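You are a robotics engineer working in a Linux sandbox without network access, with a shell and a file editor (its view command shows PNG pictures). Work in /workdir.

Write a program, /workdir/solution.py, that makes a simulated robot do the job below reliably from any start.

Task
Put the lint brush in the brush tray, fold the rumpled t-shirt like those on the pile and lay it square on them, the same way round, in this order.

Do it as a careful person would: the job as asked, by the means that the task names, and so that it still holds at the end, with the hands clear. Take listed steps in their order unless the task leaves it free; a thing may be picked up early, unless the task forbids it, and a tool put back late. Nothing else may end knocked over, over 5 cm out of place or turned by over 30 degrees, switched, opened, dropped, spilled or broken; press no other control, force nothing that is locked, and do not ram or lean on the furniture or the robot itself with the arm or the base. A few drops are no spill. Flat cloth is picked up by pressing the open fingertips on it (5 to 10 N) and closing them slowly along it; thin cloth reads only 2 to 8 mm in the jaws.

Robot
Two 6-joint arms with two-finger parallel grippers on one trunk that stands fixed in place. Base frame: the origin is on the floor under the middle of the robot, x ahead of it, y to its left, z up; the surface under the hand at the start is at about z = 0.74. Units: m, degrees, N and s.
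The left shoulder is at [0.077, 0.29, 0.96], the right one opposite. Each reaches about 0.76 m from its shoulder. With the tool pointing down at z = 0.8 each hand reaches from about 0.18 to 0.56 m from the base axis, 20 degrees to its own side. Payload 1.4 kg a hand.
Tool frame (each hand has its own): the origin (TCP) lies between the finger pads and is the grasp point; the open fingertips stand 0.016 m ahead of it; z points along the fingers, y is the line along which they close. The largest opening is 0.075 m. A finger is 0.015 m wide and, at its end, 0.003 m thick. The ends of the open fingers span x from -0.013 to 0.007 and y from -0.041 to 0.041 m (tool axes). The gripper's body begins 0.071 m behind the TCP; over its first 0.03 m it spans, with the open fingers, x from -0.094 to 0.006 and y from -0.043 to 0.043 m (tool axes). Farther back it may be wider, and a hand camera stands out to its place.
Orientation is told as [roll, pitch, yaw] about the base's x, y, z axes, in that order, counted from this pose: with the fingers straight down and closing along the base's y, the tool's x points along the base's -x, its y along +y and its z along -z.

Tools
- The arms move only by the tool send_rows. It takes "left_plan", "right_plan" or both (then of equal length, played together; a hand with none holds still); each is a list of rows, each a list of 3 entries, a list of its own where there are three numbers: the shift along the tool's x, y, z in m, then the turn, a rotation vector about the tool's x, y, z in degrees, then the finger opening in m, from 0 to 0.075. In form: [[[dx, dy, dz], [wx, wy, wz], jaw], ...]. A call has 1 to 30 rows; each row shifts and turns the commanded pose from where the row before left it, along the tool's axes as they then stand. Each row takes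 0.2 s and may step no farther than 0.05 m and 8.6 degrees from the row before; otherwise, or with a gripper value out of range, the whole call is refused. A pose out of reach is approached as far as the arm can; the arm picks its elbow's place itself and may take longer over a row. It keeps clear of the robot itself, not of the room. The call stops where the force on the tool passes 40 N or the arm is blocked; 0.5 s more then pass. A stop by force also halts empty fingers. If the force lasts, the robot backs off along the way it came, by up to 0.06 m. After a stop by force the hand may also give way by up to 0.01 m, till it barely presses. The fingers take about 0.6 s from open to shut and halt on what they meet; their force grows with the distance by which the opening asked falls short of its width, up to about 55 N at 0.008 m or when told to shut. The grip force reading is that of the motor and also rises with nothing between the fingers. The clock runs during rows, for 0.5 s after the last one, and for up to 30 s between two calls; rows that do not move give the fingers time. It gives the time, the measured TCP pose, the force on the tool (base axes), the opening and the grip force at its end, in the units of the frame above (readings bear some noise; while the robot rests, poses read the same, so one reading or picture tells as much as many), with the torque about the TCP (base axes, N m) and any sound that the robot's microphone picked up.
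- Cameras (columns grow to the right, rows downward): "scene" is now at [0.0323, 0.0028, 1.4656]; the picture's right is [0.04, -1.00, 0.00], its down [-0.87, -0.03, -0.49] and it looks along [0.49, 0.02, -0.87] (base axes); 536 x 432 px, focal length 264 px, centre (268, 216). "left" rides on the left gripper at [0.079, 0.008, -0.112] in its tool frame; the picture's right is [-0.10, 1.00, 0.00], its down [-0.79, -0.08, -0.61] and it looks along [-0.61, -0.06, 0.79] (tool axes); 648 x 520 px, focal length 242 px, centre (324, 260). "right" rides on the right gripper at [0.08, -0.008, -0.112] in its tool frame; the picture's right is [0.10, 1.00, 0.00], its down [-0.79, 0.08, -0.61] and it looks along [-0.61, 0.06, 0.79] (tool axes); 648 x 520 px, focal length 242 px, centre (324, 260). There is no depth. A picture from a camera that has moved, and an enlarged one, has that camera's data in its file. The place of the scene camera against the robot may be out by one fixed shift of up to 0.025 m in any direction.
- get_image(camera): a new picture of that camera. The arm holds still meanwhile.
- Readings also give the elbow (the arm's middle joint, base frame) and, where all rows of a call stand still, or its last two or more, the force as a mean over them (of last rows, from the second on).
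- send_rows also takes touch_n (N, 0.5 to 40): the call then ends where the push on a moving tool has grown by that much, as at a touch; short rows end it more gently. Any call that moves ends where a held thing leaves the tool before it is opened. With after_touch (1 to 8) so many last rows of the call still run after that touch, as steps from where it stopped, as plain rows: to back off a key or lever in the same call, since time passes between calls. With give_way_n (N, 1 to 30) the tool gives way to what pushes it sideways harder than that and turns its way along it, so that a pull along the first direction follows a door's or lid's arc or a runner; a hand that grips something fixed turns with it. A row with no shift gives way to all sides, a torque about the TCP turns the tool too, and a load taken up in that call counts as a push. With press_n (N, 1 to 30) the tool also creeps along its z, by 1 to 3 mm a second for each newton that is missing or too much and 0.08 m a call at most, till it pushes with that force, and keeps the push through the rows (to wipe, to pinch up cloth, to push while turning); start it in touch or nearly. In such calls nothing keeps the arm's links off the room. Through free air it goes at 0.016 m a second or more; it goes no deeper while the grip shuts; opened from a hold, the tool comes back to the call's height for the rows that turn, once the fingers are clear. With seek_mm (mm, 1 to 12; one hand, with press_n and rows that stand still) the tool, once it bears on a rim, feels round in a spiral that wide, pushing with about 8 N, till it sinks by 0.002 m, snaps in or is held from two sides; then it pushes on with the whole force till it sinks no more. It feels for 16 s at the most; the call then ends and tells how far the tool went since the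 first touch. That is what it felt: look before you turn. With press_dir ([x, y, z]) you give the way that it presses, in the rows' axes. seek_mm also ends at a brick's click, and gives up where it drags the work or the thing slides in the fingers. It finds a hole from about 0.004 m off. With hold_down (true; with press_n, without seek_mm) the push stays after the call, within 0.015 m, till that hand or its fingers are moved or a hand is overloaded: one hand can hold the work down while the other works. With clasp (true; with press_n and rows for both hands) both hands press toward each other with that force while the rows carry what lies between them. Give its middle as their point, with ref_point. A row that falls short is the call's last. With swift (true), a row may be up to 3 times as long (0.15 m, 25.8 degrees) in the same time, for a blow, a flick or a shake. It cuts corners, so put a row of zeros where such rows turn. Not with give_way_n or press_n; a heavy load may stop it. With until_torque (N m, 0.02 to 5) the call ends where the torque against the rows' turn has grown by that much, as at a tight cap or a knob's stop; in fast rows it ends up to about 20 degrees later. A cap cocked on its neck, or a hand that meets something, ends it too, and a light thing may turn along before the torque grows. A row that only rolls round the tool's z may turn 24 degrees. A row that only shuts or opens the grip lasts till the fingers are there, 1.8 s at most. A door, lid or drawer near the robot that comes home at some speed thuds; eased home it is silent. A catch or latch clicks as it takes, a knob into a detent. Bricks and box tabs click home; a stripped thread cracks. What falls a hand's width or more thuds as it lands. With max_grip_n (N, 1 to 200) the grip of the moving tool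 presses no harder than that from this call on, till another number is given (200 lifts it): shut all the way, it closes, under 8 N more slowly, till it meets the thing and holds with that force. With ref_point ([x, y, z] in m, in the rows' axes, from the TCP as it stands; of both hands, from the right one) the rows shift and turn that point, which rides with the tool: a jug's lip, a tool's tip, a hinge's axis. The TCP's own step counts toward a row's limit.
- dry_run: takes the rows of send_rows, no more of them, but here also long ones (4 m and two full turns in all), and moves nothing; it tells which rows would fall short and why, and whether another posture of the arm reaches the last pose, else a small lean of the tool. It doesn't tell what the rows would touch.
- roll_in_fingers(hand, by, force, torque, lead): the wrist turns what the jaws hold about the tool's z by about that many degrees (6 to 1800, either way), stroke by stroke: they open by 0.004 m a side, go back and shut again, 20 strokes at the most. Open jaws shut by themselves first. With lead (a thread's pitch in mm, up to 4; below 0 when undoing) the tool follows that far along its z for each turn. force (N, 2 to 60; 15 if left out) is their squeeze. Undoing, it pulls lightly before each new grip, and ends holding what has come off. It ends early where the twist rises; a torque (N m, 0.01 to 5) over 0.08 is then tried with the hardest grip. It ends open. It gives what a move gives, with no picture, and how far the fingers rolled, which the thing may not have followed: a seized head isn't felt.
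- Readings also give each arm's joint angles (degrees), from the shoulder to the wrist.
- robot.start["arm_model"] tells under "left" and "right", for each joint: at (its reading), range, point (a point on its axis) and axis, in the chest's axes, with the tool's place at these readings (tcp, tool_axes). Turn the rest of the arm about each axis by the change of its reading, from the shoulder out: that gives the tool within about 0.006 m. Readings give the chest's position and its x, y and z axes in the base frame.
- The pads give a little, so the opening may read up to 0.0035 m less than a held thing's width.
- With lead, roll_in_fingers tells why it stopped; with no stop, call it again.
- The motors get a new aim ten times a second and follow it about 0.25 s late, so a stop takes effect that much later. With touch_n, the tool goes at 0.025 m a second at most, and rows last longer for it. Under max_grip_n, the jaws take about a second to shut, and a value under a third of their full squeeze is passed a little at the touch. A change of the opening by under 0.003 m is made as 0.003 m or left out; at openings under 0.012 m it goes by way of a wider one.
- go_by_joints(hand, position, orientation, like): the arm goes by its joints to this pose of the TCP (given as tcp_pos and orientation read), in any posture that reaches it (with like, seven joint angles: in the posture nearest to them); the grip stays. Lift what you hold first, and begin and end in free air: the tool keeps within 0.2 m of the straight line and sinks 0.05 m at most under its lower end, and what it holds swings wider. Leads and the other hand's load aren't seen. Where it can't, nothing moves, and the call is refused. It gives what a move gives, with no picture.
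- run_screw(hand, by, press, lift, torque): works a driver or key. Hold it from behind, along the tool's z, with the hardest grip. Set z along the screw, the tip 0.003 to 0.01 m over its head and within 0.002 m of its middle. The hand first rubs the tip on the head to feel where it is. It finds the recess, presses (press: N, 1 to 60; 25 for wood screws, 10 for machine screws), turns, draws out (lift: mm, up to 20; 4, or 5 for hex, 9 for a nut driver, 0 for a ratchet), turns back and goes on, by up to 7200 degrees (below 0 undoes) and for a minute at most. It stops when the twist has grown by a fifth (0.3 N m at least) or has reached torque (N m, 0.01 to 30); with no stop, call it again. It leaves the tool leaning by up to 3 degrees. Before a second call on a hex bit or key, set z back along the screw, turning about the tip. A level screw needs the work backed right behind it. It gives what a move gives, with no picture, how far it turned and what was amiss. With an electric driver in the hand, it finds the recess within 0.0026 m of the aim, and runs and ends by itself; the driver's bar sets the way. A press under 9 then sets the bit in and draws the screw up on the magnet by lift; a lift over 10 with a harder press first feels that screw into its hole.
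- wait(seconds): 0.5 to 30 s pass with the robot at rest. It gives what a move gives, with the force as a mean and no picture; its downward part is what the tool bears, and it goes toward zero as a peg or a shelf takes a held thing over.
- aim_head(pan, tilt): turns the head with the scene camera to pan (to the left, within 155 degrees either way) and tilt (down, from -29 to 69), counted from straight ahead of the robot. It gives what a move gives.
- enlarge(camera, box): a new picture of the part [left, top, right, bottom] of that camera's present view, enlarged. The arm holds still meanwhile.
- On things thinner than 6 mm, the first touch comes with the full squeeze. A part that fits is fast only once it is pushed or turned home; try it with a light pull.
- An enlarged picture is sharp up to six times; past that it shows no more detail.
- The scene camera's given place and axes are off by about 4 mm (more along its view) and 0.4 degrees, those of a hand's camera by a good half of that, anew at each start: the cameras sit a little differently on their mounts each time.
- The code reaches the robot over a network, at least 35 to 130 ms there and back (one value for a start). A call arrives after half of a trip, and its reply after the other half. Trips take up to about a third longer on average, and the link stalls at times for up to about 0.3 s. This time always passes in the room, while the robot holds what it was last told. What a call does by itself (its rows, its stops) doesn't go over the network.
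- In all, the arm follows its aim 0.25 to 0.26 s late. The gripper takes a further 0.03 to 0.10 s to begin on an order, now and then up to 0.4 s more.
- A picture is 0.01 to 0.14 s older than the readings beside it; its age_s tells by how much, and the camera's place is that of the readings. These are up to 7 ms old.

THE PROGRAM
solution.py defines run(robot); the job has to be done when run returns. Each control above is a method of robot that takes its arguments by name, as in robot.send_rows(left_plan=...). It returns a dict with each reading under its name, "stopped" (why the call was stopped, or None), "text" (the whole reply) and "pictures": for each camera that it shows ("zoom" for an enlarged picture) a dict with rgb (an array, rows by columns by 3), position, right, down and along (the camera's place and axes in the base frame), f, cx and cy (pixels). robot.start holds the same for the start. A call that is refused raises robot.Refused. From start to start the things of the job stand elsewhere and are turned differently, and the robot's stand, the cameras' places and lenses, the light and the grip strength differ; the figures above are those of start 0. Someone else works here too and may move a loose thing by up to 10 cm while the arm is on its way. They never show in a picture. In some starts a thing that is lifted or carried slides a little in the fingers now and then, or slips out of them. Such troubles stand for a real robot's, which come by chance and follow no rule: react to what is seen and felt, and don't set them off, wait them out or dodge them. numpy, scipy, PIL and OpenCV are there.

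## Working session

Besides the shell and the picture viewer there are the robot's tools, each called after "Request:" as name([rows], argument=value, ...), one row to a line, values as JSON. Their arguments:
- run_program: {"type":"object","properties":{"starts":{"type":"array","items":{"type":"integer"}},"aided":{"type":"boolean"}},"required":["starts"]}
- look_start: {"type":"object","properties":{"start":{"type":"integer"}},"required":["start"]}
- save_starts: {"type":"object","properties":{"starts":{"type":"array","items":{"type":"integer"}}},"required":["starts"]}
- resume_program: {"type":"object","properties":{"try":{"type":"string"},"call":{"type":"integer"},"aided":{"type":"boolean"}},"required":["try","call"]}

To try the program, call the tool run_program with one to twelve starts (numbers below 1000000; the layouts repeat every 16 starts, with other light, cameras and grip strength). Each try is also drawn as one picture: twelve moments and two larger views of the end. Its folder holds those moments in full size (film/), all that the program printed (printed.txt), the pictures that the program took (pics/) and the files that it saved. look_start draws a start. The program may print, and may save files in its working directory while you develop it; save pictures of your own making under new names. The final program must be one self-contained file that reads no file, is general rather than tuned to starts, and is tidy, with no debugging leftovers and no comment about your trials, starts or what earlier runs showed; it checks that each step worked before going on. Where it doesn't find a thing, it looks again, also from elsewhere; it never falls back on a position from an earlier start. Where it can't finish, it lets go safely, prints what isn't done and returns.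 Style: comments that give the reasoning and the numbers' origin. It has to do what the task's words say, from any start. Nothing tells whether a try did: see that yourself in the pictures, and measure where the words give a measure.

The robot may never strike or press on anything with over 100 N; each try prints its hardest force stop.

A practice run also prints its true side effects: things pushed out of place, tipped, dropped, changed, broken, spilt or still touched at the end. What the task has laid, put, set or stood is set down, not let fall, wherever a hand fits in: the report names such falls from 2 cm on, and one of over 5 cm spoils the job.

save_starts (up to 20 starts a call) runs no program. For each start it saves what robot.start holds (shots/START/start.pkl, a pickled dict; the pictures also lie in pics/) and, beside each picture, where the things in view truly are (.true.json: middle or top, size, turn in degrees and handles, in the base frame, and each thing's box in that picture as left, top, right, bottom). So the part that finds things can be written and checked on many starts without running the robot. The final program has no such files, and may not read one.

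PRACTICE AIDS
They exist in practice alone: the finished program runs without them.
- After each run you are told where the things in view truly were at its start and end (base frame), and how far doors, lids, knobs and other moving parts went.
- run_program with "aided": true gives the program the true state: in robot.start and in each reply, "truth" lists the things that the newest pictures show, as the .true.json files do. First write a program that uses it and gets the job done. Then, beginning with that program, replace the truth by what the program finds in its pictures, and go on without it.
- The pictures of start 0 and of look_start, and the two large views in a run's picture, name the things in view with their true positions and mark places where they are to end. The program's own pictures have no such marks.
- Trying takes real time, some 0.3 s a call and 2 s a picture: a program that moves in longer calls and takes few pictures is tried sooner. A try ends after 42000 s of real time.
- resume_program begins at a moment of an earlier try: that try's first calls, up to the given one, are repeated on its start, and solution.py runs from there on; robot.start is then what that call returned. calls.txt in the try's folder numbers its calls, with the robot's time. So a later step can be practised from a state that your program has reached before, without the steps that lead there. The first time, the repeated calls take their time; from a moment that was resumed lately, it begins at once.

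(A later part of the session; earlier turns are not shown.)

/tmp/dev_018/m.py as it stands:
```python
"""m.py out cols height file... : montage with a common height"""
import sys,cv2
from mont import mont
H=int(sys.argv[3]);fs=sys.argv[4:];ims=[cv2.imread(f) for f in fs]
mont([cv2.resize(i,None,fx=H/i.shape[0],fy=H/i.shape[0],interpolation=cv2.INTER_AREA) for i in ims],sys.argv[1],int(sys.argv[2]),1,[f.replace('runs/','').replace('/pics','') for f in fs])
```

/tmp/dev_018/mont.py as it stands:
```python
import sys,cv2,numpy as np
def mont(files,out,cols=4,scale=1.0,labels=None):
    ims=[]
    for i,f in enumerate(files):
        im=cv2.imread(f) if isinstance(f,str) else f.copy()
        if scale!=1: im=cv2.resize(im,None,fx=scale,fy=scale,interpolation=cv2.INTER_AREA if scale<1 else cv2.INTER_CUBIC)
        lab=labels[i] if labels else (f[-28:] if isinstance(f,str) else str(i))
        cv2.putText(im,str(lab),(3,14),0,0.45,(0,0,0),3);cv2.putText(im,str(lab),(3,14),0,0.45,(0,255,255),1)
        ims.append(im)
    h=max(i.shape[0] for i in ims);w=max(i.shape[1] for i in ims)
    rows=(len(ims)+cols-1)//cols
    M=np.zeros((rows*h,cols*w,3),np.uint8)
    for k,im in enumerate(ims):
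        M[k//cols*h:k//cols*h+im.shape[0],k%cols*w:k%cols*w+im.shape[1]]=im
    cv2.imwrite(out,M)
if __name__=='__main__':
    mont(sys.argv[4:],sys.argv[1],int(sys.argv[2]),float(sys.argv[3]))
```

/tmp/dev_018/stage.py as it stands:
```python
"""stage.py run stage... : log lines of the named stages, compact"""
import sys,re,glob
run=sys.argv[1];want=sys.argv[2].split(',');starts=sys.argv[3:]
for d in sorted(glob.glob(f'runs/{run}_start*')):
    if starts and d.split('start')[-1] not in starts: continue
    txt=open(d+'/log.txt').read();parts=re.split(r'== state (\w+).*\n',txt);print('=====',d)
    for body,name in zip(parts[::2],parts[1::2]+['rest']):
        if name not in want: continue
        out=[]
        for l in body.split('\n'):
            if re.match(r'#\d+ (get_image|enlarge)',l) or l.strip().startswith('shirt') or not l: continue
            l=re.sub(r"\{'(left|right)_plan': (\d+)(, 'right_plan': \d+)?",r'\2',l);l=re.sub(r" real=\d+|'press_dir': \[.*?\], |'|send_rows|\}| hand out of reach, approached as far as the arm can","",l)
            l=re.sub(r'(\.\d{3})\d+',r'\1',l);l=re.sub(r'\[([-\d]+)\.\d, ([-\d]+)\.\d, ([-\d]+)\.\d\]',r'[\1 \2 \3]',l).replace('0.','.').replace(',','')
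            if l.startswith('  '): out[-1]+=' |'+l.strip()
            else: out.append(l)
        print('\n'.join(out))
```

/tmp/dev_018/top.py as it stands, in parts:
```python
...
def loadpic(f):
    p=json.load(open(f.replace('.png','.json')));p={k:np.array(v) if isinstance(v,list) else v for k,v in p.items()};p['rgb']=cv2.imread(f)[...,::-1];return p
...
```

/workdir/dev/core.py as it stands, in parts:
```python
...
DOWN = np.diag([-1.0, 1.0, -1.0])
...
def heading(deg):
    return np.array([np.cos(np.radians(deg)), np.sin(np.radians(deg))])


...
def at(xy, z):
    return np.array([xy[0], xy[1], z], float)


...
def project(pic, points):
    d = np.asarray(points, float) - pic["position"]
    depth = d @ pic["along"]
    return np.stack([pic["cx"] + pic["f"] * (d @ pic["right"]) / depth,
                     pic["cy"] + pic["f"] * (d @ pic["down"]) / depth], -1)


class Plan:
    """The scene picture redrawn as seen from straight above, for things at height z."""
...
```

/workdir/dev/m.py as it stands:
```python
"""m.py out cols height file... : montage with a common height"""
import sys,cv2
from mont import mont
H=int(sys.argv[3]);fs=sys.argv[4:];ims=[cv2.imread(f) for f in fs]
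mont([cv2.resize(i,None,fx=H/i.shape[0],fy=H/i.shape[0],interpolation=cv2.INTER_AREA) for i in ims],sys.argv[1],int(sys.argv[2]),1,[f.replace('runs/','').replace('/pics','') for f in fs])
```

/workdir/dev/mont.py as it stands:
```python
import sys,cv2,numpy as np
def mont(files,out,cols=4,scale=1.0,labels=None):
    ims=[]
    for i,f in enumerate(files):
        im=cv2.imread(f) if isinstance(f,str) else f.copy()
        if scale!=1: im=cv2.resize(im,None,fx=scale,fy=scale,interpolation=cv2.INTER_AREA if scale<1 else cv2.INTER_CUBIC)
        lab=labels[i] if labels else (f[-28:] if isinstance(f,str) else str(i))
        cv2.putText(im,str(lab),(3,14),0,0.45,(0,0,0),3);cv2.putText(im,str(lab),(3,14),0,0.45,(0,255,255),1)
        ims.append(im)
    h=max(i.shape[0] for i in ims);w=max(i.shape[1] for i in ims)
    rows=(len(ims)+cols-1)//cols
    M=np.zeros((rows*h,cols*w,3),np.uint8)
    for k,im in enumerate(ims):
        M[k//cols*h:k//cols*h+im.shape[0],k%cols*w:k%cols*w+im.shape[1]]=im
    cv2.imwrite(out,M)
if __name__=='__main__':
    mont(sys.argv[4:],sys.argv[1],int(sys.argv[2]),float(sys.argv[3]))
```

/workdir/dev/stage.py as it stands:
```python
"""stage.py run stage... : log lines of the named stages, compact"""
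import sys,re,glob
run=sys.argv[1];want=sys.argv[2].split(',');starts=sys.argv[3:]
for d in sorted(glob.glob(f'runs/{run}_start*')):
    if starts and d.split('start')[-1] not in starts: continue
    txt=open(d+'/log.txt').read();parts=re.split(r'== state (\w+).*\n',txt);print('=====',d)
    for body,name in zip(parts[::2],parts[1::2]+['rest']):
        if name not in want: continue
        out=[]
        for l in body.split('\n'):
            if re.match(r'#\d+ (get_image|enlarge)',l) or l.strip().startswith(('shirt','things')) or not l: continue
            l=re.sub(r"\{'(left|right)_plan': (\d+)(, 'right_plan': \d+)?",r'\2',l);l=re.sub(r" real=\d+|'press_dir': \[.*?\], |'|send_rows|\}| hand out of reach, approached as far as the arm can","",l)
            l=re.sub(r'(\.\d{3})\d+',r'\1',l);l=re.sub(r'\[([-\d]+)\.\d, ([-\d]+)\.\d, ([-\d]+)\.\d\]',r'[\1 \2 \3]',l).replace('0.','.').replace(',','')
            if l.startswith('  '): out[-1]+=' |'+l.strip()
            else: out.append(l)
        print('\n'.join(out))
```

```bash
cd /workdir; cat runs/031_start3/printed.txt; python3 dev/stage.py 031 rest 3 | cut -c1-220 | head -90; grep -m3 things runs/031_start3/log.txt | cut -c1-600; ls runs/031_start3/pics | grep png
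```

```text
Brush: the fingers missed the brush's handle
Brush: the fingers missed the brush's handle
Brush: the fingers missed the brush's handle
Brush: the fingers missed the brush's handle
Trouble('the brush is not in its tray') ["    stow_brush(b);dbg.state(b,'brush')", '    ~~~~~~~~~~^^^', '  File "/workdir/dev/brush.py", line 151, in stow_brush']
===== runs/031_start3
#1 aim_head {pan: -3 tilt: 57 t=1.2
#3  10 t=4.1 |l [.199 .330 1.022] [0 -15 0] F [2 -2 2] w .075 g .0 |r [.180 -.481 1.000] [-0 -10 -49] F [0 -0 1] w .075 g .1
brush (array([.404 .298]) 3.576) (array([ .693 -.365]) -85.763 .283 .133)
#5  8 t=6.7 |l [.371 .296 .820] [-0 -0 3] F [-0 0 3] w .075 g .0
pad left [.405 .298] 4 (array([.442 .291]) 7.125 .086)
#7  4 t=8.4 |l [.365 .282 .763] [-0 -0 6] F [-1 0 2] w .046 g .1
#8  1 t=9.2 |l [.363 .282 .759] [-0 -0 6] F [1 1 2] w .046 g .0
#9  2 max_grip_n: 40 t=11.3 |l [.362 .282 .758] [-0 -0 7] F [-0 0 1] w .021 g 38.6
#10  8 t=13.5 |l [.290 .213 .763] [-0 -0 -5] F [1 0 1] w .021 g 39.0
#11  1 t=14.6 |l [.290 .212 .762] [-0 -0 -5] F [0 0 0] w .042 g .0
#12  7 t=16.6 |l [.285 .214 .914] [0 0 -5] F [0 1 -3] w .042 g .1
#13  7 t=18.7 |l [.199 .331 1.022] [0 -15 0] F [1 -1 1] w .074 g .1
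brush (array([.334 .214]) -6.842) (array([ .693 -.365 ]) -85.763 .283 .133)
#15  10 t=21.6 |r [.322 -.100 .952] [-0 -0 19] F [-5 -4 -2] w .075 g .0
#16  11 t=24.5 |r [.299 .213 .821] [22 0 -6] F [0 -1 2] w .075 g .0
pad right [.335 .215] -7 (array([.389  .227]) -4.763 .105)
#18  4 t=26.1 |r [.311 .235 .786] [23 -0 -5] F [-7 -12 6] w .046 g .0
#19  1 t=26.9 |r [.312 .241 .787] [25 -0 -4] F [5 5 9] w .045 g .1
#20  1 t=27.8 |r [.312 .240 .786] [27 -0 -4] F [3 3 13] w .045 g .0
#21  1 t=28.7 |r [.311 .241 .787] [30 -0 -4] F [3 3 14] w .045 g .0
#22  2 max_grip_n: 40 t=31.1 |r [.314 .243 .780] [31 -0 -4] F [0 -2 11] w .0 g 16.4
#23  1 t=32.6 |l [.197 .331 1.021] [0 -15 0] F [0 -1 0] w .046 g .0 |r [.316 .255 .789] [34 -1 -3] F [1 2 10] w .045 g .1
#24  5 t=34.2 |r [.301 .209 .917] [32 -3 -5] F [2 4 0] w .045 g .0
#25  6 t=36.1 |l [.198 .331 1.022] [0 -15 0] F [1 -2 1] w .074 g .1
#26  19 t=4.6 |r [.180 -.481 1.001] [-0 -10 -49] F [3 -2 2] w .075 g .0
brush (array([.342 .229]) -15.642) (array([ .693 -.365]) -85.763 .284 .133)
#28  10 t=43.4 |r [.320 -.102 .951] [-0 -0 19] F [-6 -4 -3] w .075 g .0
#29  11 t=46.2 |r [.308 .232 .818] [22 0 -15] F [-7 -14 -0] w .075 g .1
pad right [.343 .23 ] -16 (array([.395 .233]) -12.994 .106)
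#31  4 t=48.1 |r [.319 .255 .788] [28 -0 -13] F [1 2 2] w .044 g .1
#32  1 t=48.9 |r [.321 .259 .789] [31 -0 -12] F [4 6 7] w .044 g .2
#33  1 t=49.8 |r [.320 .258 .789] [33 -0 -12] F [3 3 10] w .044 g .1
#34  1 t=5.6 |r [.320 .260 .789] [36 -0 -12] F [1 1 13] w .044 g .0
#35  2 max_grip_n: 40 t=52.9 |r [.322 .258 .778] [36 -0 -12] F [-0 -0 9] w .0 g 43.9
#36  1 t=54.4 |l [.197 .331 1.021] [0 -15 0] F [0 -1 -0] w .046 g .0 |r [.326 .272 .792] [39 -1 -11] F [3 4 9] w .044 g .1
#37  5 t=56.1 |r [.308 .222 .920] [31 -1 -13] F [5 9 1] w .045 g .2
#38  6 t=58.0 |l [.198 .331 1.022] [0 -15 0] F [0 -2 2] w .074 g .0
#39  19 t=62.5 |r [.181 -.481 1.001] [-0 -10 -50] F [2 -1 1] w .075 g .1
brush (array([.348  .240]) -28.739) (array([ .693 -.365]) -85.802 .283 .133)
#41  8 t=65.0 |l [.32 .257 .819] [-0 -0 -28] F [0 -1 1] w .074 g .0
pad left [.349 .24 ] -29 (array([.381 .214]) -26.565 .088)
#43  4 t=66.6 |l [.312 .25 .762] [-0 -0 -26] F [0 1 2] w .046 g .0
#44  1 t=67.4 |l [.310 .250 .759] [-0 -0 -26] F [2 0 1] w .046 g .1
#45  2 max_grip_n: 40 t=69.5 |l [.310 .250 .758] [-0 -0 -26] F [-0 1 2] w .021 g 37.9
#46  7 t=71.6 |l [.291 .212 .762] [-0 -0 -5] F [-1 0 3] w .021 g 37.7
#47  1 t=72.6 |l [.291 .212 .762] [-0 -0 -5] F [0 0 2] w .042 g .0
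#48  7 t=74.6 |l [.286 .214 .914] [0 0 -5] F [1 1 -3] w .042 g .0
#49  7 t=76.7 |l [.199 .331 1.020] [0 -15 0] F [2 -1 3] w .075 g .0
brush (array([.333 .214]) -7.352) (array([ .692 -.365 ]) -85.763 .283 .135)
#51  10 t=79.6 |r [.321 -.102 .95] [-0 -0 19] F [-5 -5 -2] w .075 g .0
#52  11 t=82.5 |r [.301 .214 .823] [23 -0 -7] F [-4 -9 1] w .075 g .0
pad right [.334 .215] -7 (array([.387 .227]) -3.814 .104)
#54  4 t=84.1 |r [.313 .234 .784] [24 -0 -4] F [0 -0 3] w .047 g .0
#55  1 t=85.2 STOP stopped in row 1 (right hand): the force on the tool passed its limit at 40 N (the readings are from after the stop); the commanded pose is now the measured one |r [.312 .232 .775] [24 -0 -4] F [0 0 1]
#56  2 max_grip_n: 40 t=87.4 |r [.313 .237 .784] [25 -0 -4] F [1 2 1] w .0 g 13.7
#57  1 t=89.6 |l [.198 .331 1.020] [0 -15 0] F [0 0 -0] w .044 g .0 |r [.310 .233 .780] [24 0 -4] F [-5 -7 1] w .044 g .0
#58  4 t=91.1 |r [.309 .229 .913] [36 -6 -5] F [5 8 1] w .044 g .1
#59  6 t=92.9 |l [.201 .331 1.022] [0 -15 0] F [1 -2 2] w .075 g .0
#60  20 t=97.6 |r [.179 -.479 1.001] [-0 -10 -49] F [4 -1 2] w .074 g .0
brush (array([.343 .243 ]) -1.304) (array([ .693 -.365]) -85.763 .283 .134)
#62  7 t=99.9 |l [.314 .252 .820] [0 -0 -10] F [-0 1 3] w .075 g .0
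pad left [.344 .243] -10 (array([.380 .228]) -8.130 .086)
#64  4 t=101.5 |l [.308 .242 .762] [0 -1 -7] F [0 -0 2] w .047 g .2
#65  1 t=102.4 |l [.301 .242 .758] [0 -0 -8] F [3 0 -0] w .044 g .0
#66  2 max_grip_n: 40 t=104.6 |l [.301 .241 .758] [0 -0 -8] F [-1 1 2] w .021 g 34.0
#67  5 t=106.2 |l [.295 .216 .763] [0 -0 -5] F [0 0 0] w .021 g 33.4
#68  1 t=107.3 |l [.295 .216 .762] [0 -0 -4] F [-1 -0 1] w .041 g .0
#69  7 t=109.4 |l [.290 .217 .915] [0 0 -4] F [-0 0 -3] w .041 g .1
#70  7 t=111.4 |l [.201 .332 1.022] [0 -15 0] F [2 -0 3] w .074 g .0
brush (array([.337 .216]) -8.130) (array([ .692 -.365]) -85.763 .284 .135)
#72  10 t=114.3 |r [.319 -.100 .953] [-0 -0 19] F [-3 -3 -1] w .074 g .1
#73  11 t=117.3 |r [.301 .215 .819] [22 0 -7] F [-3 -6 0] w .074 g .1
pad right [.337 .217] -8 (array([.391 .228]) -5.440 .105)
#75  4 t=118.9 |r [.314 .239 .785] [27 -1 -5] F [-4 -6 4] w .047 g .0
#76  1 t=119.8 |r [.314 .243 .786] [30 -0 -5] F [4 5 10] w .047 g .1
#77  1 t=12.7 |r [.314 .242 .786] [32 -1 -5] F [3 3 12] w .047 g .0
#78  1 t=121.5 |r [.314 .241 .786] [34 -0 -4] F [0 1 13] w .046 g .0
#79  2 max_grip_n: 40 t=123.8 STOP stopped in row 2 (right hand): the force on the tool passed its limit at 40 N (the readings are from after the stop); the commanded pose is now the measured one |r [.316 .236 .769] [33 
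#80  1 t=125.2 |l [.200 .332 1.021] [0 -15 0] F [-0 0 -0] w .046 g .0 |r [.319 .248 .780] [37 -2 -4] F [1 1 0] w .044 g .0
#81  4 t=126.7 |r [.315 .234 .913] [37 -3 -5] F [4 6 -0] w .044 g .0
#82  6 t=128.6 |l [.203 .333 1.023] [1 -15 0] F [2 -2 0] w .074 g .0
#83  20 t=133.2 |r [.178 -.479 1.011] [-1 -11 -49] F [3 -2 1] w .074 g .1
brush (array([.354 .260  ]) -21.037) (array([ .693 -.365]) -85.763 .284 .133)
#85  7 t=135.5 |l [.330 .279 .820] [0 -0 -19] F [1 0 3] w .074 g .0
pad left [.354 .261] -21 (array([.390 .238]) -18.434 .087)
#87  4 t=137.1 |l [.324 .271 .763] [0 -0 -18] F [0 0 1] w .046 g .0
#88  1 t=138.0 |l [.314 .267 .758] [0 -0 -18] F [1 0 1] w .046 g .0
#89  1 t=138.8 |l [.314 .264 .758] [0 -0 -18] F [0 1 0] w .046 g .0
#90  2 max_grip_n: 40 t=14.8 |l [.314 .264 .758] [0 -0 -18] F [-1 0 1] w .021 g 37.7
      things [('lint brush', [0.41, 0.292, 0.752], 5.0, 0, [0.185, 0.048, 0.025]), ('brush tray', [0.685, -0.365, 0.744], -86.0, None, [0.25, 0.1]), ('folded cle', [0.367, -0.396, 0.769], -89.0, 0, [0.286, 0.372, 0.02]), ('folded cle', [0.385, -0.403, 0.749], -91.0, 0, [0.286, 0.372, 0.02])]
      things [('lint brush', [0.339, 0.211, 0.752], -7.0, 0, [0.185, 0.048, 0.025]), ('brush tray', [0.685, -0.365, 0.744], -86.0, None, [0.25, 0.1]), ('folded cle', [0.367, -0.396, 0.769], -89.0, 0, [0.286, 0.372, 0.02]), ('folded cle', [0.385, -0.403, 0.749], -91.0, 0, [0.286, 0.372, 0.02])]
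      things [('lint brush', [0.347, 0.225, 0.752], -15.0, 0, [0.185, 0.048, 0.025]), ('brush tray', [0.685, -0.365, 0.744], -86.0, None, [0.25, 0.1]), ('folded cle', [0.367, -0.396, 0.769], -89.0, 0, [0.286, 0.372, 0.02]), ('folded cle', [0.385, -0.403, 0.749], -91.0, 0, [0.286, 0.372, 0.02])]
000_left.png
000_right.png
000_scene.png
002_scene.png
004_zoom.png
007_left.png
017_zoom.png
021_right.png
033_zoom.png
037_right.png
049_zoom.png
052_left.png
062_zoom.png
066_right.png
076_zoom.png
078_left.png
088_zoom.png
092_right.png
104_zoom.png
106_left.png
120_zoom.png
121_zoom.png
```

```bash
cd /workdir; cat runs/031_start5/printed.txt; python3 dev/stage.py 031 brush,down,up,rest 5 | cut -c1-220 | head -110; grep things runs/031_start5/log.txt | cut -c1-330 | head -5
```

```text
Trouble('stopped in row 2 (left hand): the arm was blocked; the commanded pose is now the measured one') ['    self.body.must(ways, step=step, rest=rest, **how)', '    ~~~~~~~~~~~~~~^^^^^^^^^^^^^^^^^^^^^^^^^^^^^^^^^^^', '  File "/workdir/dev/motion.py", line 97, in must']
===== runs/031_start5
#1 aim_head {pan: -3 tilt: 57 t=1.2
#3  11 t=4.0 |l [.202 .329 1.024] [0 -15 0] F [1 -0 0] w .075 g .1 |r [.179 -.479 1.003] [-0 -10 -50] F [2 -1 2] w .075 g .1
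brush (array([.412 .273]) 18.434) (array([ .776 -.319]) -78.811 .288 .135)
#5  9 t=6.5 |l [.383 .262 .820] [0 -0 18] F [-0 0 2] w .075 g .0
pad left [.413 .273] 18 (array([.431 .280]) 12.528 .084)
#7  4 t=7.8 |l [.356 .261 .763] [0 -0 13] F [1 -0 1] w .046 g .0
#8  1 t=8.6 |l [.354 .262 .759] [0 -0 12] F [0 -0 2] w .046 g .0
#9  2 max_grip_n: 40 t=1.3 |l [.354 .263 .759] [0 -0 12] F [-0 0 1] w .021 g 34.3
#10  7 t=12.3 |l [.289 .211 .762] [-0 -0 -4] F [0 -0 1] w .021 g 34.5
#11  1 t=13.2 |l [.288 .212 .761] [-0 0 -4] F [-0 0 1] w .042 g .0
#12  7 t=15.2 |l [.290 .214 .917] [0 0 -4] F [-1 0 -3] w .042 g .0
#13  7 t=17.1 |l [.201 .328 1.022] [0 -15 0] F [1 -1 1] w .074 g .0
brush (array([.345 .211]) .0) (array([ .776 -.319]) -78.804 .289 .135)
#15  10 t=19.8 |r [.323 -.103 .949] [-0 -0 19] F [-2 -2 -1] w .075 g .1
#16  10 t=22.3 |r [.314 .204 .819] [22 -0 0] F [-7 -13 -0] w .075 g .0
pad right [.346 .212] 0 (array([.372 .214]) .0 .086)
#18  4 t=23.7 |r [.296 .214 .772] [22 -0 0] F [0 0 2] w .046 g .0
#19  1 t=24.5 |r [.295 .213 .770] [23 -0 0] F [7 7 4] w .046 g .1
#20  1 t=25.2 |r [.295 .213 .770] [23 -0 0] F [6 6 6] w .046 g .0
#21  1 t=25.9 |r [.295 .213 .771] [24 -1 0] F [4 6 6] w .046 g .1
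#22  2 max_grip_n: 40 t=27.5 |r [.294 .212 .767] [24 -0 -0] F [-1 -3 5] w .025 g 35.0
#24  26 t=33.3 |r [.757 -.274 .817] [51 -2 -78] F [-16 1 2] w .022 g 32.8
tray -.064 .093 1955
#26  2 t=34.4 |r [.754 -.274 .798] [50 -2 -78] F [-9 0 2] w .022 g 32.6
#27  1 t=35.1 |r [.760 -.274 .804] [51 -2 -78] F [-9 0 1] w .022 g 33.2
#28  3 t=36.2 |r [.758 -.273 .777] [50 -2 -78] F [-6 0 1] w .022 g 33.5
#29  1 t=37.2 |r [.760 -.273 .780] [51 -2 -78] F [-5 -0 1] w .042 g .1
#30  5 t=38.7 |r [.688 -.282 .893] [52 -2 -79] F [9 0 -2] w .042 g .1
#31  14 t=42.1 |r [.181 -.480 1.001] [-0 -10 -50] F [4 -2 2] w .075 g .0
brush (array([ .805 -.321]) -79.380) (array([ .778 -.319]) -77.471 .290 .142)
#35  30 t=48.9 |r [.602 -.075 .883] [-26 -5 100] F [-12 -6 -1] w .054 g .1
#36  7 t=5.9 |r [.616 .031 .815] [-32 2 124] F [-7 -6 1] w .054 g .1
#38  1 t=51.7 |r [.606 .032 .784] [-32 2 124] F [12 8 -2] w .054 g .1
#39  1 t=52.4 |r [.600 .027 .783] [-32 2 124] F [8 5 -3] w .054 g .1
#40  1 t=53.1 |r [.600 .026 .784] [-31 2 124] F [-8 -5 -1] w .054 g .0
#41  2 t=54.1 |r [.604 .030 .785] [-33 2 124] F [4 3 0] w .054 g .1
#42  10 press_n: 4 max_grip_n: 35 t=61.6 |r [.618 .039 .755] [-38 2 124] F [-6 -5 6] w .001 g 36.1
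#43  2 t=62.6 |r [.600 .025 .775] [-32 2 124] F [6 3 -3] w .001 g 36.0
#44  7 t=64.5 |r [.597 -.132 .879] [-19 -2 101] F [10 4 -1] w .001 g 35.8
#46  12 t=67.5 |l [.236 .102 .807] [-2 9 49] F [0 0 2] w .049 g .1
sight left [.233 .1  ] [-.019 -.006] .033
#48  1 t=68.3 |l [.234 .100 .779] [-2 9 49] F [0 0 3] w .074 g .1
#49  2 t=69.3 |l [.233 .100 .760] [-2 10 49] F [-0 2 9] w .074 g .1
#50  10 press_n: 6 max_grip_n: 35 t=74.7 |l [.231 .095 .758] [-3 11 49] F [-1 1 10] w .004 g 38.0
#51  2 t=75.7 |l [.229 .101 .816] [-2 10 49] F [-0 0 -3] w .004 g 38.7
#52  15 t=79.3 |l [.379 .296 .964] [-0 -0 15] F [-7 -2 -4] w .004 g 37.4 |r [.550 -.143 .983] [4 -34 9] F [-1 -0 -1] w .001 g 36.5
#53  15 t=82.9 |l [.506 .420 1.308] [76 -67 -77] F [3 0 4] w .004 g 37.5 |r [.508 -.126 1.309] [-60 -82 61] F [1 2 0] w .001 g 36.5
#54  3 t=84.0 |l [.506 .420 1.306] [76 -67 -77] F [-1 -0 -3] w .004 g 37.6 |r [.506 -.144 1.316] [-67 -83 68] F [-2 0 -5] w .001 g 36.7
span .57 .003 .002
#55  3 t=85.2 |l [.506 .419 1.305] [76 -67 -77] F [-1 -1 -4] w .004 g 37.5 |r [.506 -.164 1.316] [-70 -83 72] F [-1 0 -3] w .001 g 36.8
span .59 .003 .004
#56  3 t=86.3 |l [.504 .418 1.309] [77 -67 -78] F [-2 -1 -4] w .004 g 37.4 |r [.501 -.183 1.326] [-60 -81 63] F [-3 -0 -5] w .001 g 35.9
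span .61 .003 .006
#57  3 t=87.5 |l [.503 .415 1.310] [77 -67 -79] F [-2 -2 -4] w .004 g 37.7 |r [.508 -.196 1.315] [-55 -80 58] F [1 3 1] w .001 g 36.7
span .63 .003 .016
#59  30 t=94.3 |l [.368 .412 .888] [-0 -3 -19] F [6 0 0] w .004 g 37.6 |r [.368 -.192 .899] [0 -3 9] F [7 2 0] w .001 g 36.2
#60  7 t=96.2 |l [.259 .417 .770] [-6 15 -20] F [0 -0 3] w .004 g 37.4 |r [.259 -.176 .779] [3 16 10] F [-0 -1 3] w .001 g 36.5
#61  7 t=98.4 |l [.267 .427 .851] [-6 16 -21] F [3 1 -2] w .024 g .0 |r [.267 -.183 .863] [3 18 10] F [-3 -0 -2] w .024 g .0
#62  11 t=101.1 |l [.197 .328 1.021] [0 -15 0] F [1 -2 1] w .074 g .2 |r [.179 -.480 1.011] [-0 -10 -50] F [2 -3 2] w .074 g .2
turn area .253 [ .454 -.222] .013 .201 .658 1.255 [.545 .444] [ .534 -.196]
#64  21 t=106.0 |l [.530 .428 .808] [-2 -5 1] F [-1 -1 -0] w .051 g .1 |r [.525 -.194 .821] [-0 -1 16] F [-5 -1 0] w .046 g .1
sight left [.546 .432] [-.029  .001] .03
sight right [ .534 -.187] [-.016  .016] .027
#67  2 t=107.4 |l [.511 .434 .767] [-2 -4 1] F [4 1 -0] w .051 g .1 |r [.522 -.169 .782] [-0 -2 16] F [-1 -0 2] w .046 g .1
#68  1 t=108.1 |l [.509 .434 .770] [-3 -4 1] F [-0 -0 -3] w .051 g .0 |r [.512 -.172 .767] [-0 -1 16] F [6 1 -1] w .046 g .1
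#69  1 t=108.8 |l [.511 .434 .779] [-3 -3 1] F [-3 -1 -1] w .051 g .1 |r [.514 -.171 .772] [-0 -1 16] F [-3 -1 -1] w .046 g .1
#70  2 t=109.8 |l [.519 .436 .776] [-2 -5 1] F [-7 -3 2] w .051 g .0 |r [.520 -.169 .762] [-0 -3 16] F [5 1 0] w .046 g .1
#71  10 press_n: 6 max_grip_n: 35 t=115.3 |l [.525 .434 .756] [-3 -6 1] F [-7 -2 7] w .003 g 38.2 |r [.518 -.166 .757] [0 -3 16] F [-3 -1 8] w .002 g 36.8
#72  2 t=116.4 |l [.513 .431 .781] [-4 -3 1] F [-0 -1 -3] w .003 g 38.3 |r [.509 -.169 .786] [0 -0 16] F [7 2 -3] w .002 g 37.4
#73  5 t=117.9 |l [.521 .416 .952] [10 -16 -20] F [12 2 3] w .003 g 37.4 |r [.523 -.167 .946] [-10 -16 50] F [2 0 -1] w .002 g 36.7
#74  17 t=121.9 |l [.505 .421 1.321] [75 -66 -76] F [-0 -1 -1] w .003 g 37.5 |r [.508 -.168 1.317] [-82 -42 86] F [1 3 3] w .002 g 36.0
#75  3 t=123.0 |l [.504 .421 1.325] [77 -66 -78] F [-2 -0 -4] w .003 g 38.1 |r [.508 -.187 1.317] [-83 -42 86] F [2 4 4] w .002 g 36.6
span .615 .006 .001
#76  3 t=124.2 |l [.503 .417 1.327] [77 -67 -78] F [1 -0 0] w .003 g 37.4 |r [.507 -.206 1.319] [-80 -41 85] F [-1 0 -5] w .002 g 36.5
span .635 .006 .006
#77  3 t=125.3 |l [.504 .413 1.325] [76 -67 -79] F [-3 -2 -5] w .003 g 38.0 |r [.509 -.221 1.316] [-79 -41 85] F [-2 3 -5] w .002 g 36.2
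span .655 .006 .016
#79  30 t=131.9 |l [.342 .412 .878] [-2 -0 -19] F [7 -1 0] w .003 g 37.0 |r [.343 -.218 .873] [0 -1 50] F [6 2 0] w .002 g 36.3
#80  6 t=133.7 |l [.259 .417 .785] [-6 15 -20] F [1 -0 1] w .003 g 37.1 |r [.259 -.199 .778] [13 10 51] F [0 -0 2] w .002 g 36.0
#81  7 t=14.4 |l [.266 .429 .87] [-6 16 -21] F [2 -1 -3] w .025 g .0 |r [.267 -.207 .865] [14 11 51] F [0 1 -2] w .025 g .1
#82  16 t=144.2 |l [.198 .332 1.036] [0 -15 0] F [2 -0 2] w .075 g .1 |r [.180 -.480 1.009] [-0 -10 -50] F [4 -2 3] w .075 g .0
turn area .262 [ .488 -.238] .013 .176 .683 5.265 [.506 .450] [ .562 -.196]
#84  23 t=149.5 |l [.486 .430 .831] [-3 0 4] F [-12 -6 0] w .054 g .0 |r [.542 -.193 .819] [-0 -6 20] F [-7 -1 0] w .046 g .0
sight left [.507 .439] [-.03  .  ] .03
sight right [ .561 -.187] [-.028  .013] .01
#87  2 t=15.6 STOP stopped in row 2 (left hand): the arm was blocked; the commanded pose is now the measured one |l [.49 .431 .815] [-3 -0 3] F [-0 -0 -0] w .054 g .1 |r [.538 -.183 .8] [-0 -6 20] F [-6 -1 0] w .046 g .1
#88  1 t=151.6 STOP stopped in row 1 (left hand): the arm was blocked; the commanded pose is now the measured one |l [.482 .430 .800] [-3 -0 3] F [-6 -3 -0] w .054 g .0 |r [.532 -.182 .783] [-0 -5 20] F [-9 -2 -0] w .046
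#89  2 t=152.6 |l [.488 .432 .787] [-3 -1 3] F [1 -0 1] w .054 g .0 |r [.540 -.180 .774] [-0 -6 20] F [-0 0 1] w .046 g .0
#90  10 press_n: 6 max_grip_n: 35 t=157.2 |l [.487 .431 .757] [-3 -1 3] F [-0 0 4] w .0 g 34.5 |r [.537 -.177 .757] [0 -6 20] F [-3 -1 7] w .002 g 36.8
#91  2 t=158.2 |l [.480 .428 .802] [-3 -0 3] F [-0 0 -3] w .0 g 34.2 |r [.530 -.178 .786] [0 -4 20] F [-3 -0 -2] w .002 g 36.0
#92  1 t=159.4 |l [.482 .430 .814] [-3 0 3] F [-7 -4 -0] w .055 g .0
sight left [.507 .439] [-.028 -.006] .029
#94  2 t=16.9 |l [.494 .434 .795] [-2 -2 3] F [0 -3 3] w .052 g .0
#95  1 t=161.7 |l [.482 .434 .771] [-2 -2 3] F [7 -1 0] w .052 g .0
#96  1 t=162.4 |l [.476 .433 .769] [-2 -1 3] F [6 -0 -0] w .052 g .1
#97  2 t=163.3 |l [.479 .434 .762] [-2 -2 3] F [2 -3 3] w .052 g .2
#98  10 press_n: 8 max_grip_n: 35 t=167.8 |l [.481 .429 .755] [-4 -3 3] F [0 -4 10] w .003 g 37.2
#99  2 t=168.7 |l [.460 .424 .776] [-5 1 3] F [-2 -2 -2] w .003 g 37.2
#100  5 t=169.6 STOP stopped in row 2 (left hand): the arm was blocked; the commanded pose is now the measured one |l [.462 .422 .791] [-5 1 3] F [-2 -1 0] w .003 g 36.9 |r [.535 -.171 .806] [1 -6 22] F [-2 -0 -0] w .002
#101  2 t=17.8 |l [.465 .423 .772] [-5 1 3] F [-0 -0 1] w .003 g 36.8 |r [.533 -.172 .770] [0 -6 22] F [-11 -2 1] w .002 g 36.3
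#102  1 t=171.9 |l [.463 .423 .770] [-5 1 3] F [-3 -1 1] w .044 g .1 |r [.534 -.174 .769] [0 -6 22] F [-0 0 1] w .044 g .0
#103  4 t=173.2 |l [.463 .425 .920] [-2 -7 3] F [10 1 1] w .044 g .0 |r [.532 -.174 .918] [-1 -19 23] F [9 2 1] w .044 g .0
#104  8 t=175.4 |l [.202 .333 1.020] [1 -15 0] F [1 -1 3] w .074 g .1
#105  13 t=178.5 |r [.180 -.483 1.006] [-1 -10 -50] F [3 -2 2] w .074 g .0
      things [('lint brush', [0.399, 0.276, 0.752], 18.0, 0, [0.185, 0.048, 0.025]), ('brush tray', [0.754, -0.31, 0.744], -79.0, None, [0.25, 0.1]), ('folded cle', [0.367, -0.396, 0.769], -89.0, 0, [0.286, 0.372, 0.02]), ('folded cle', [0.385, -0.403, 0.749], -91.0, 0, [0.286, 0.372, 0.02])]
      things [('lint brush', [0.334, 0.213, 0.752], 2.0, 0, [0.185, 0.048, 0.025]), ('brush tray', [0.754, -0.31, 0.744], -79.0, None, [0.25, 0.1]), ('folded cle', [0.367, -0.396, 0.769], -89.0, 0, [0.286, 0.372, 0.02]), ('folded cle', [0.385, -0.403, 0.749], -91.0, 0, [0.286, 0.372, 0.02])]
      things [('lint brush', [0.334, 0.217, 0.753], 3.0, 1, [0.185, 0.048, 0.025]), ('brush tray', [0.754, -0.31, 0.744], -79.0, None, [0.25, 0.1])]
      things [('lint brush', [0.779, -0.306, 0.766], -79.0, 25, [0.185, 0.048, 0.025]), ('brush tray', [0.754, -0.31, 0.744], -79.0, None, [0.25, 0.1]), ('folded cle', [0.367, -0.396, 0.769], -89.0, 0, [0.286, 0.372, 0.02]), ('folded cle', [0.385, -0.403, 0.749], -91.0, 0, [0.286, 0.372, 0.02])]
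      things [('lint brush', [0.779, -0.306, 0.766], -79.0, 25, [0.185, 0.048, 0.025]), ('brush tray', [0.754, -0.31, 0.744], -79.0, None, [0.25, 0.1]), ('folded cle', [0.367, -0.396, 0.769], -89.0, 0, [0.286, 0.372, 0.02]), ('folded cle', [0.385, -0.403, 0.749], -91.0, 0, [0.286, 0.372, 0.02])]
```

```bash
cd /workdir; python3 dev/m.py view/a.png 3 480 runs/031_start3/pics/0{17_zoom,21_right,37_right}.png runs/031_start5/pics/*_right.png 2>&1 | tail -1; ls runs/031_start5/pics | grep png | head -20; ls runs/031_start5/film; python3 dev/m.py view/a.png 3 480 runs/031_start3/pics/0{17_zoom,21_right,37_right}.png $(ls runs/031_start5/pics/*_right.png | sed -n 2,3p) runs/031_start5/film/11*
```

```text
000_left.png
000_right.png
000_scene.png
002_scene.png
004_zoom.png
007_left.png
016_zoom.png
020_right.png
027_zoom.png
030_right.png
038_zoom.png
039_zoom.png
040_zoom.png
044_right.png
054_zoom.png
057_left.png
070_scene.png
077_zoom.png
079_left.png
080_right.png
00_0s.png
01_6s.png
02_25s.png
03_39s.png
04_62s.png
05_75s.png
06_94s.png
07_107s.png
08_125s.png
09_144s.png
10_170s.png
11_179s.png
```

View /workdir/view/a.png

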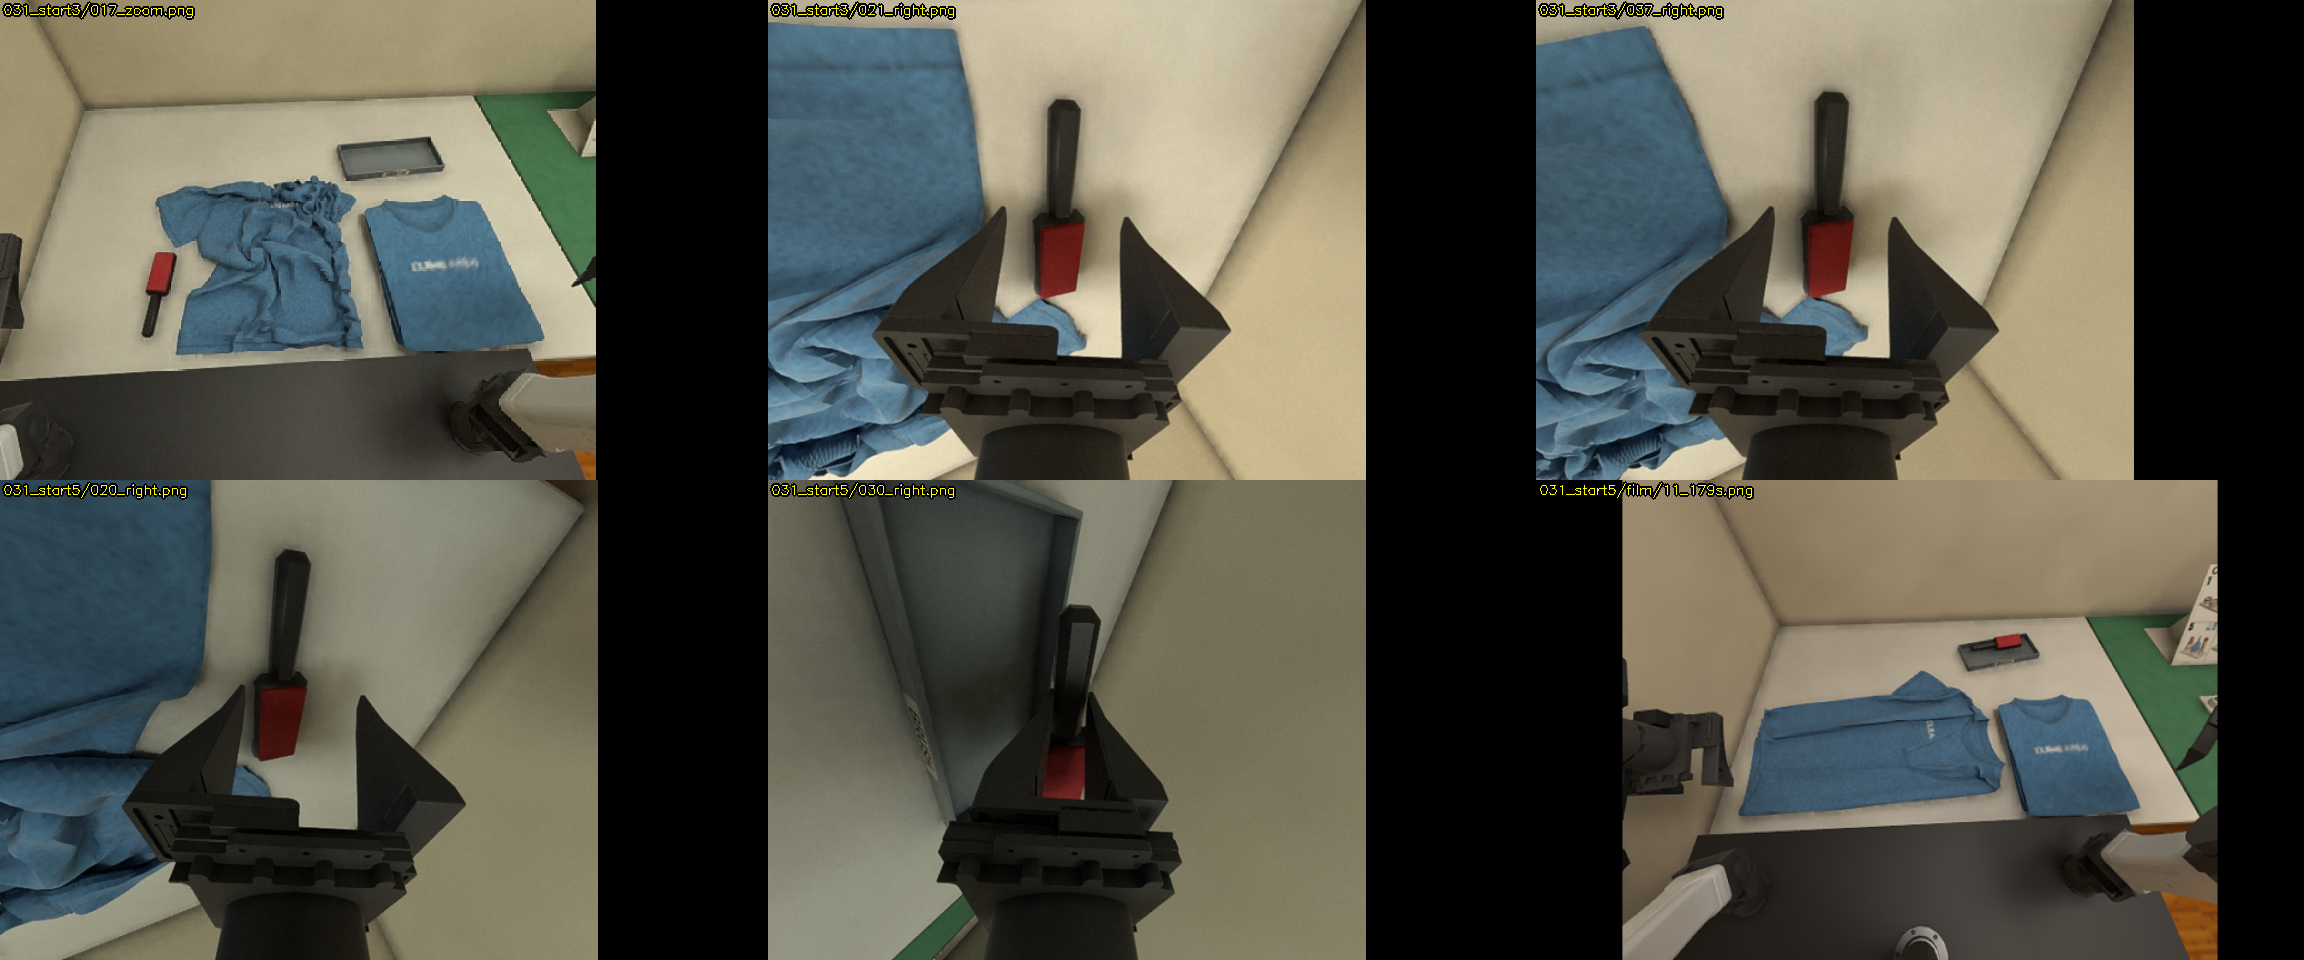

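```bash
cd /workdir; cat dev/top.py | head -12; cat runs/031_start3/pics/021_right.json; echo; grep -n "#16 " -A2 runs/031_start3/log.txt | cut -c1-200; cat > /tmp/ov.py <<'E'
import sys;sys.path.insert(0,'/workdir/dev')
from core import *
from top import loadpic
from mont import mont
def ov(f,c,yaw,tcp,rpy,w=.075,tray=None):
    p=loadpic(f);im=np.ascontiguousarray(p['rgb'][...,::-1]);im=cv2.resize(im,None,fx=1.5,fy=1.5)
    a,b=heading(yaw),heading(yaw+90)
    def poly(P,col): cv2.polylines(im,[np.round(1.5*project(p,P)).astype(np.int32)],True,col,1)
    poly([at(np.array(c)+s*a+t*b,.765) for s,t in ((0,-.02),(.09,-.02),(.09,.02),(0,.02))],(0,255,0))
    poly([at(np.array(c)+s*a+t*b,.752) for s,t in ((0,-.011),(-.0925,-.011),(-.0925,.011),(0,.011))],(0,255,255))
    if tray:
        a,b=heading(tray[1]),heading(tray[1]+90)
        poly([at(np.array(tray[0])+s*a+t*b,.744) for s,t in ((-.125,-.05),(.125,-.05),(.125,.05),(-.125,.05))],(255,0,255))
    R=Rotation.from_euler('xyz',rpy,degrees=True).as_matrix()@DOWN
    for s in (-1,1): cv2.circle(im,tuple(np.round(1.5*project(p,np.array(tcp)+R@[0,s*w/2,.016])).astype(int)),4,(255,0,255),1)
    print(p['f'],R.T@(p['position']-tcp))
    return im
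ims=[ov('runs/031_start3/pics/021_right.png',(.339,.211),-7,(.299,.213,.821),(22,0,-6)),
ov('runs/031_start5/pics/020_right.png',(.334,.213),2,(.314,.204,.819),(22,0,0))]
mont(ims,'view/a.png',2,1,['3','5'])
E
python3 /tmp/ov.py
```

```text
import sys,json,cv2,numpy as np
def loadpic(f):
    p=json.load(open(f.replace('.png','.json')));p={k:np.array(v) if isinstance(v,list) else v for k,v in p.items()};p['rgb']=cv2.imread(f)[...,::-1];return p
def proj(p,X):
    d=np.asarray(X)-p['position'];z=d@p['along']
    return np.stack([p['cx']+p['f']*(d@p['right'])/z,p['cy']+p['f']*(d@p['down'])/z],-1)
def ray(p,u,v,z=.74):
    d=p['along']+p['right']*(u-p['cx'])/p['f']+p['down']*(v-p['cy'])/p['f']
    return p['position']+d*(z-p['position'][2])/d[2]
def top(p,z=.745,res=.0015,xr=(.1,1.02),yr=(-.7,.6),grid=True,marks=()):
    xs=np.arange(xr[1],xr[0],-res);ys=np.arange(yr[1],yr[0],-res)
    X=np.stack(np.broadcast_arrays(xs[:,None],ys[None],z),-1);uv=proj(p,X).astype(np.float32)
{"position": [0.2155, 0.1721, 0.9213], "right": [0.0066, 0.9244, 0.3814], "down": [0.7631, -0.2512, 0.5955], "along": [0.6463, 0.287, -0.7071], "f": 241.5, "cx": 324.0, "cy": 260.0, "age_s": 0.019}
35:#16 send_rows {'right_plan': 11} t=24.5 real=21
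36-      r [0.2991, 0.2138, 0.8216] [22.6, 0.0, -6.5] F [0.3, -1.4, 2.4] w 0.075 g 0.0
37-#17 get_image {'camera': 'right'} t=None real=21
241.5 [ 0.07876736 -0.00823362 -0.11150363]
241.5 [ 0.0784     -0.00936213 -0.11163602]
```

View /workdir/view/a.png

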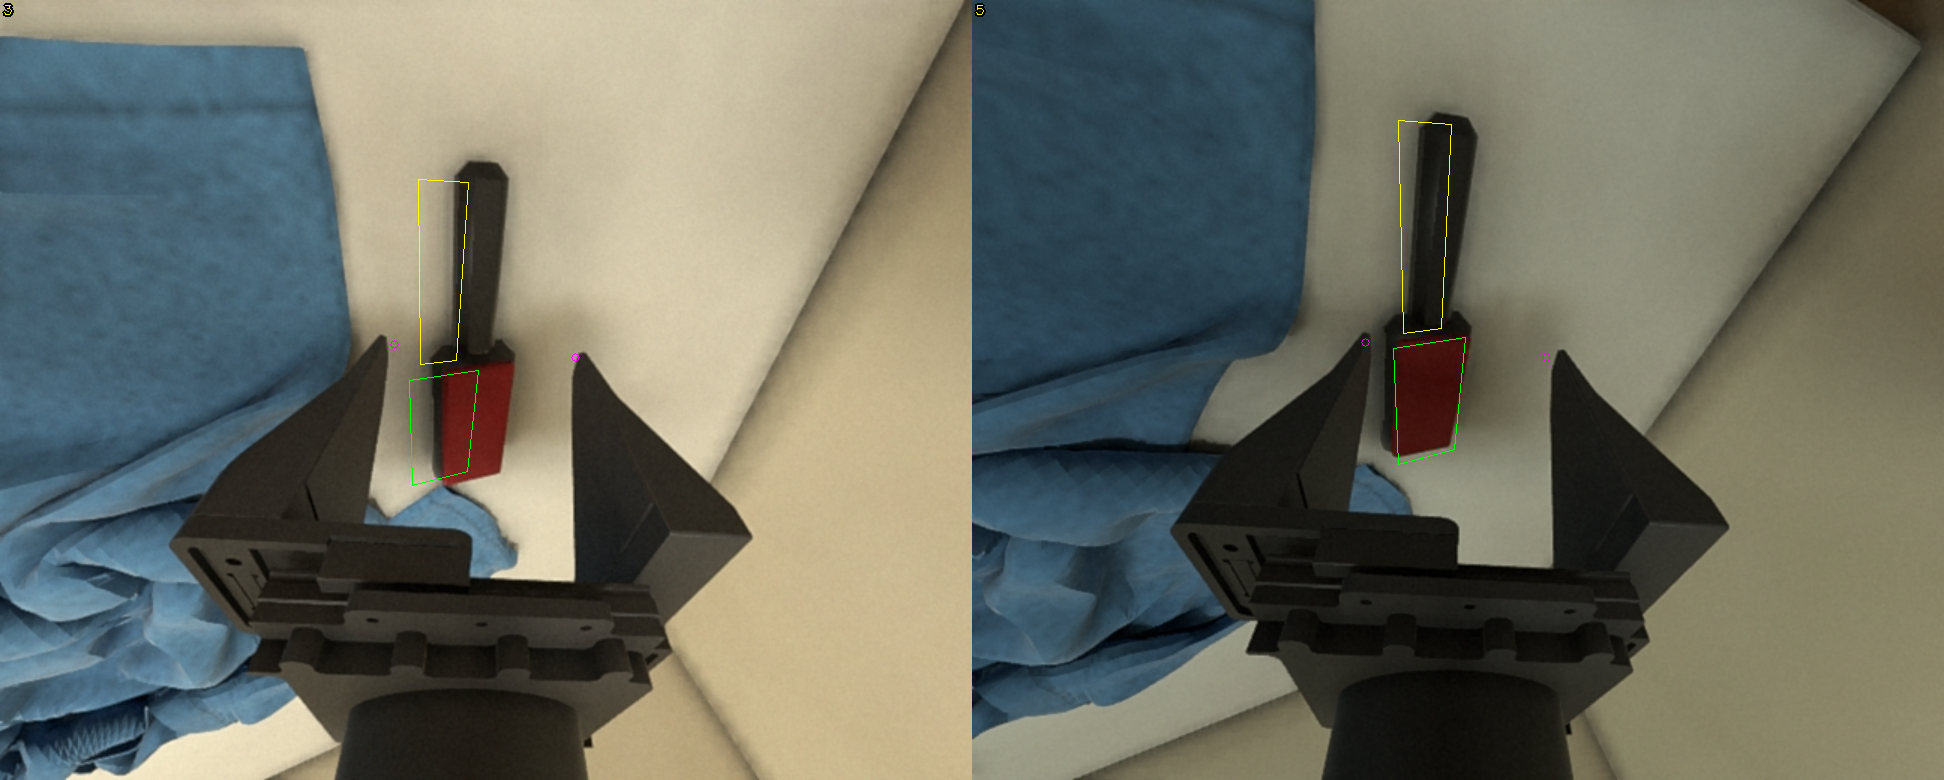

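```bash
cd /workdir; cat > /tmp/tr.py <<'E'
import sys,glob,re,ast;sys.path.insert(0,'/workdir/dev')
from brush import *
from top import loadpic
from mont import mont
def cases():
    for d in sorted(glob.glob('runs/0*_start*')):
        try: txt=open(d+'/log.txt').read()
        except: continue
        if '\ntray ' not in txt: continue
        pics=sorted(glob.glob(d+'/pics/*_right.png'))[1:]
        for m in re.finditer(r'\ntray (.*)',txt):
            k=len(re.findall(r"get_image \{'camera': 'right'",txt[:m.start()]))-1
            t=re.findall(r"\('brush tray', (\[.*?\]), (.*?),",txt[:m.start()])
            br=re.findall(r"\('lint brush', (\[.*?\]), (.*?), (.*?),",txt[m.start():])
            seen=re.findall(r"\nbrush .*\(array\(\[(.*?)\]\), (?:np.float64\()?([-\d.]+)",txt[:m.start()])
            pose=re.findall(r"      r (\[.*?\]) (\[.*?\])",txt[:m.start()])[-1]
            if t and k<len(pics): yield d[5:],pics[k],ast.literal_eval(t[-1][0]),float(t[-1][1]),np.array(ast.literal_eval('['+seen[-1][0]+']')),float(seen[-1][1]),br and br[0],m.group(1),pose
if __name__=='__main__':
    ims=[];lab=[]
    for d,f,c,yaw,sc,syaw,br,log,pose in cases():
        p=loadpic(f);n=Plan(p,TABLE+TRAY_RIM*.7,(sc[0]-.2,sc[0]+.2,sc[1]-.2,sc[1]+.2))
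        off=(np.array(ast.literal_eval(br[0]))[:2]-c[:2])@heading(yaw+90) if br else 0
        print(d,'scene err %.3f'%((sc-c[:2])@heading(yaw+90)),'brush off %.3f'%off,br and br[2],log)
        ims.append(cv2.resize(np.ascontiguousarray(n.rgb[...,::-1]),None,fx=1.5,fy=1.5));lab.append(d)
    mont(ims,'view/a.png',6,1,lab)
E
python3 /tmp/tr.py
```

```text
020_start0 scene err 0.004 brush off 0.008 0 -0.071 0.089 2963
020_start1 scene err 0.009 brush off -0.003 0 -0.065 0.05 2232
020_start2 scene err -0.003 brush off 0.005 0 -0.062 0.072 2447
020_start4 scene err 0.003 brush off 0.011 0 -0.079 0.057 3106
020_start5 scene err 0.020 brush off 0.020 0 -0.066 0.093 2022
031_start0 scene err 0.006 brush off 0.014 0 -0.083 0.084 2986
031_start1 scene err 0.009 brush off -0.002 0 -0.065 0.05 2202
031_start2 scene err -0.003 brush off 0.005 0 -0.063 0.073 2489
031_start4 scene err 0.002 brush off 0.019 0 -0.08 0.056 3117
031_start5 scene err 0.020 brush off 0.025 25 -0.064 0.093 1955
```

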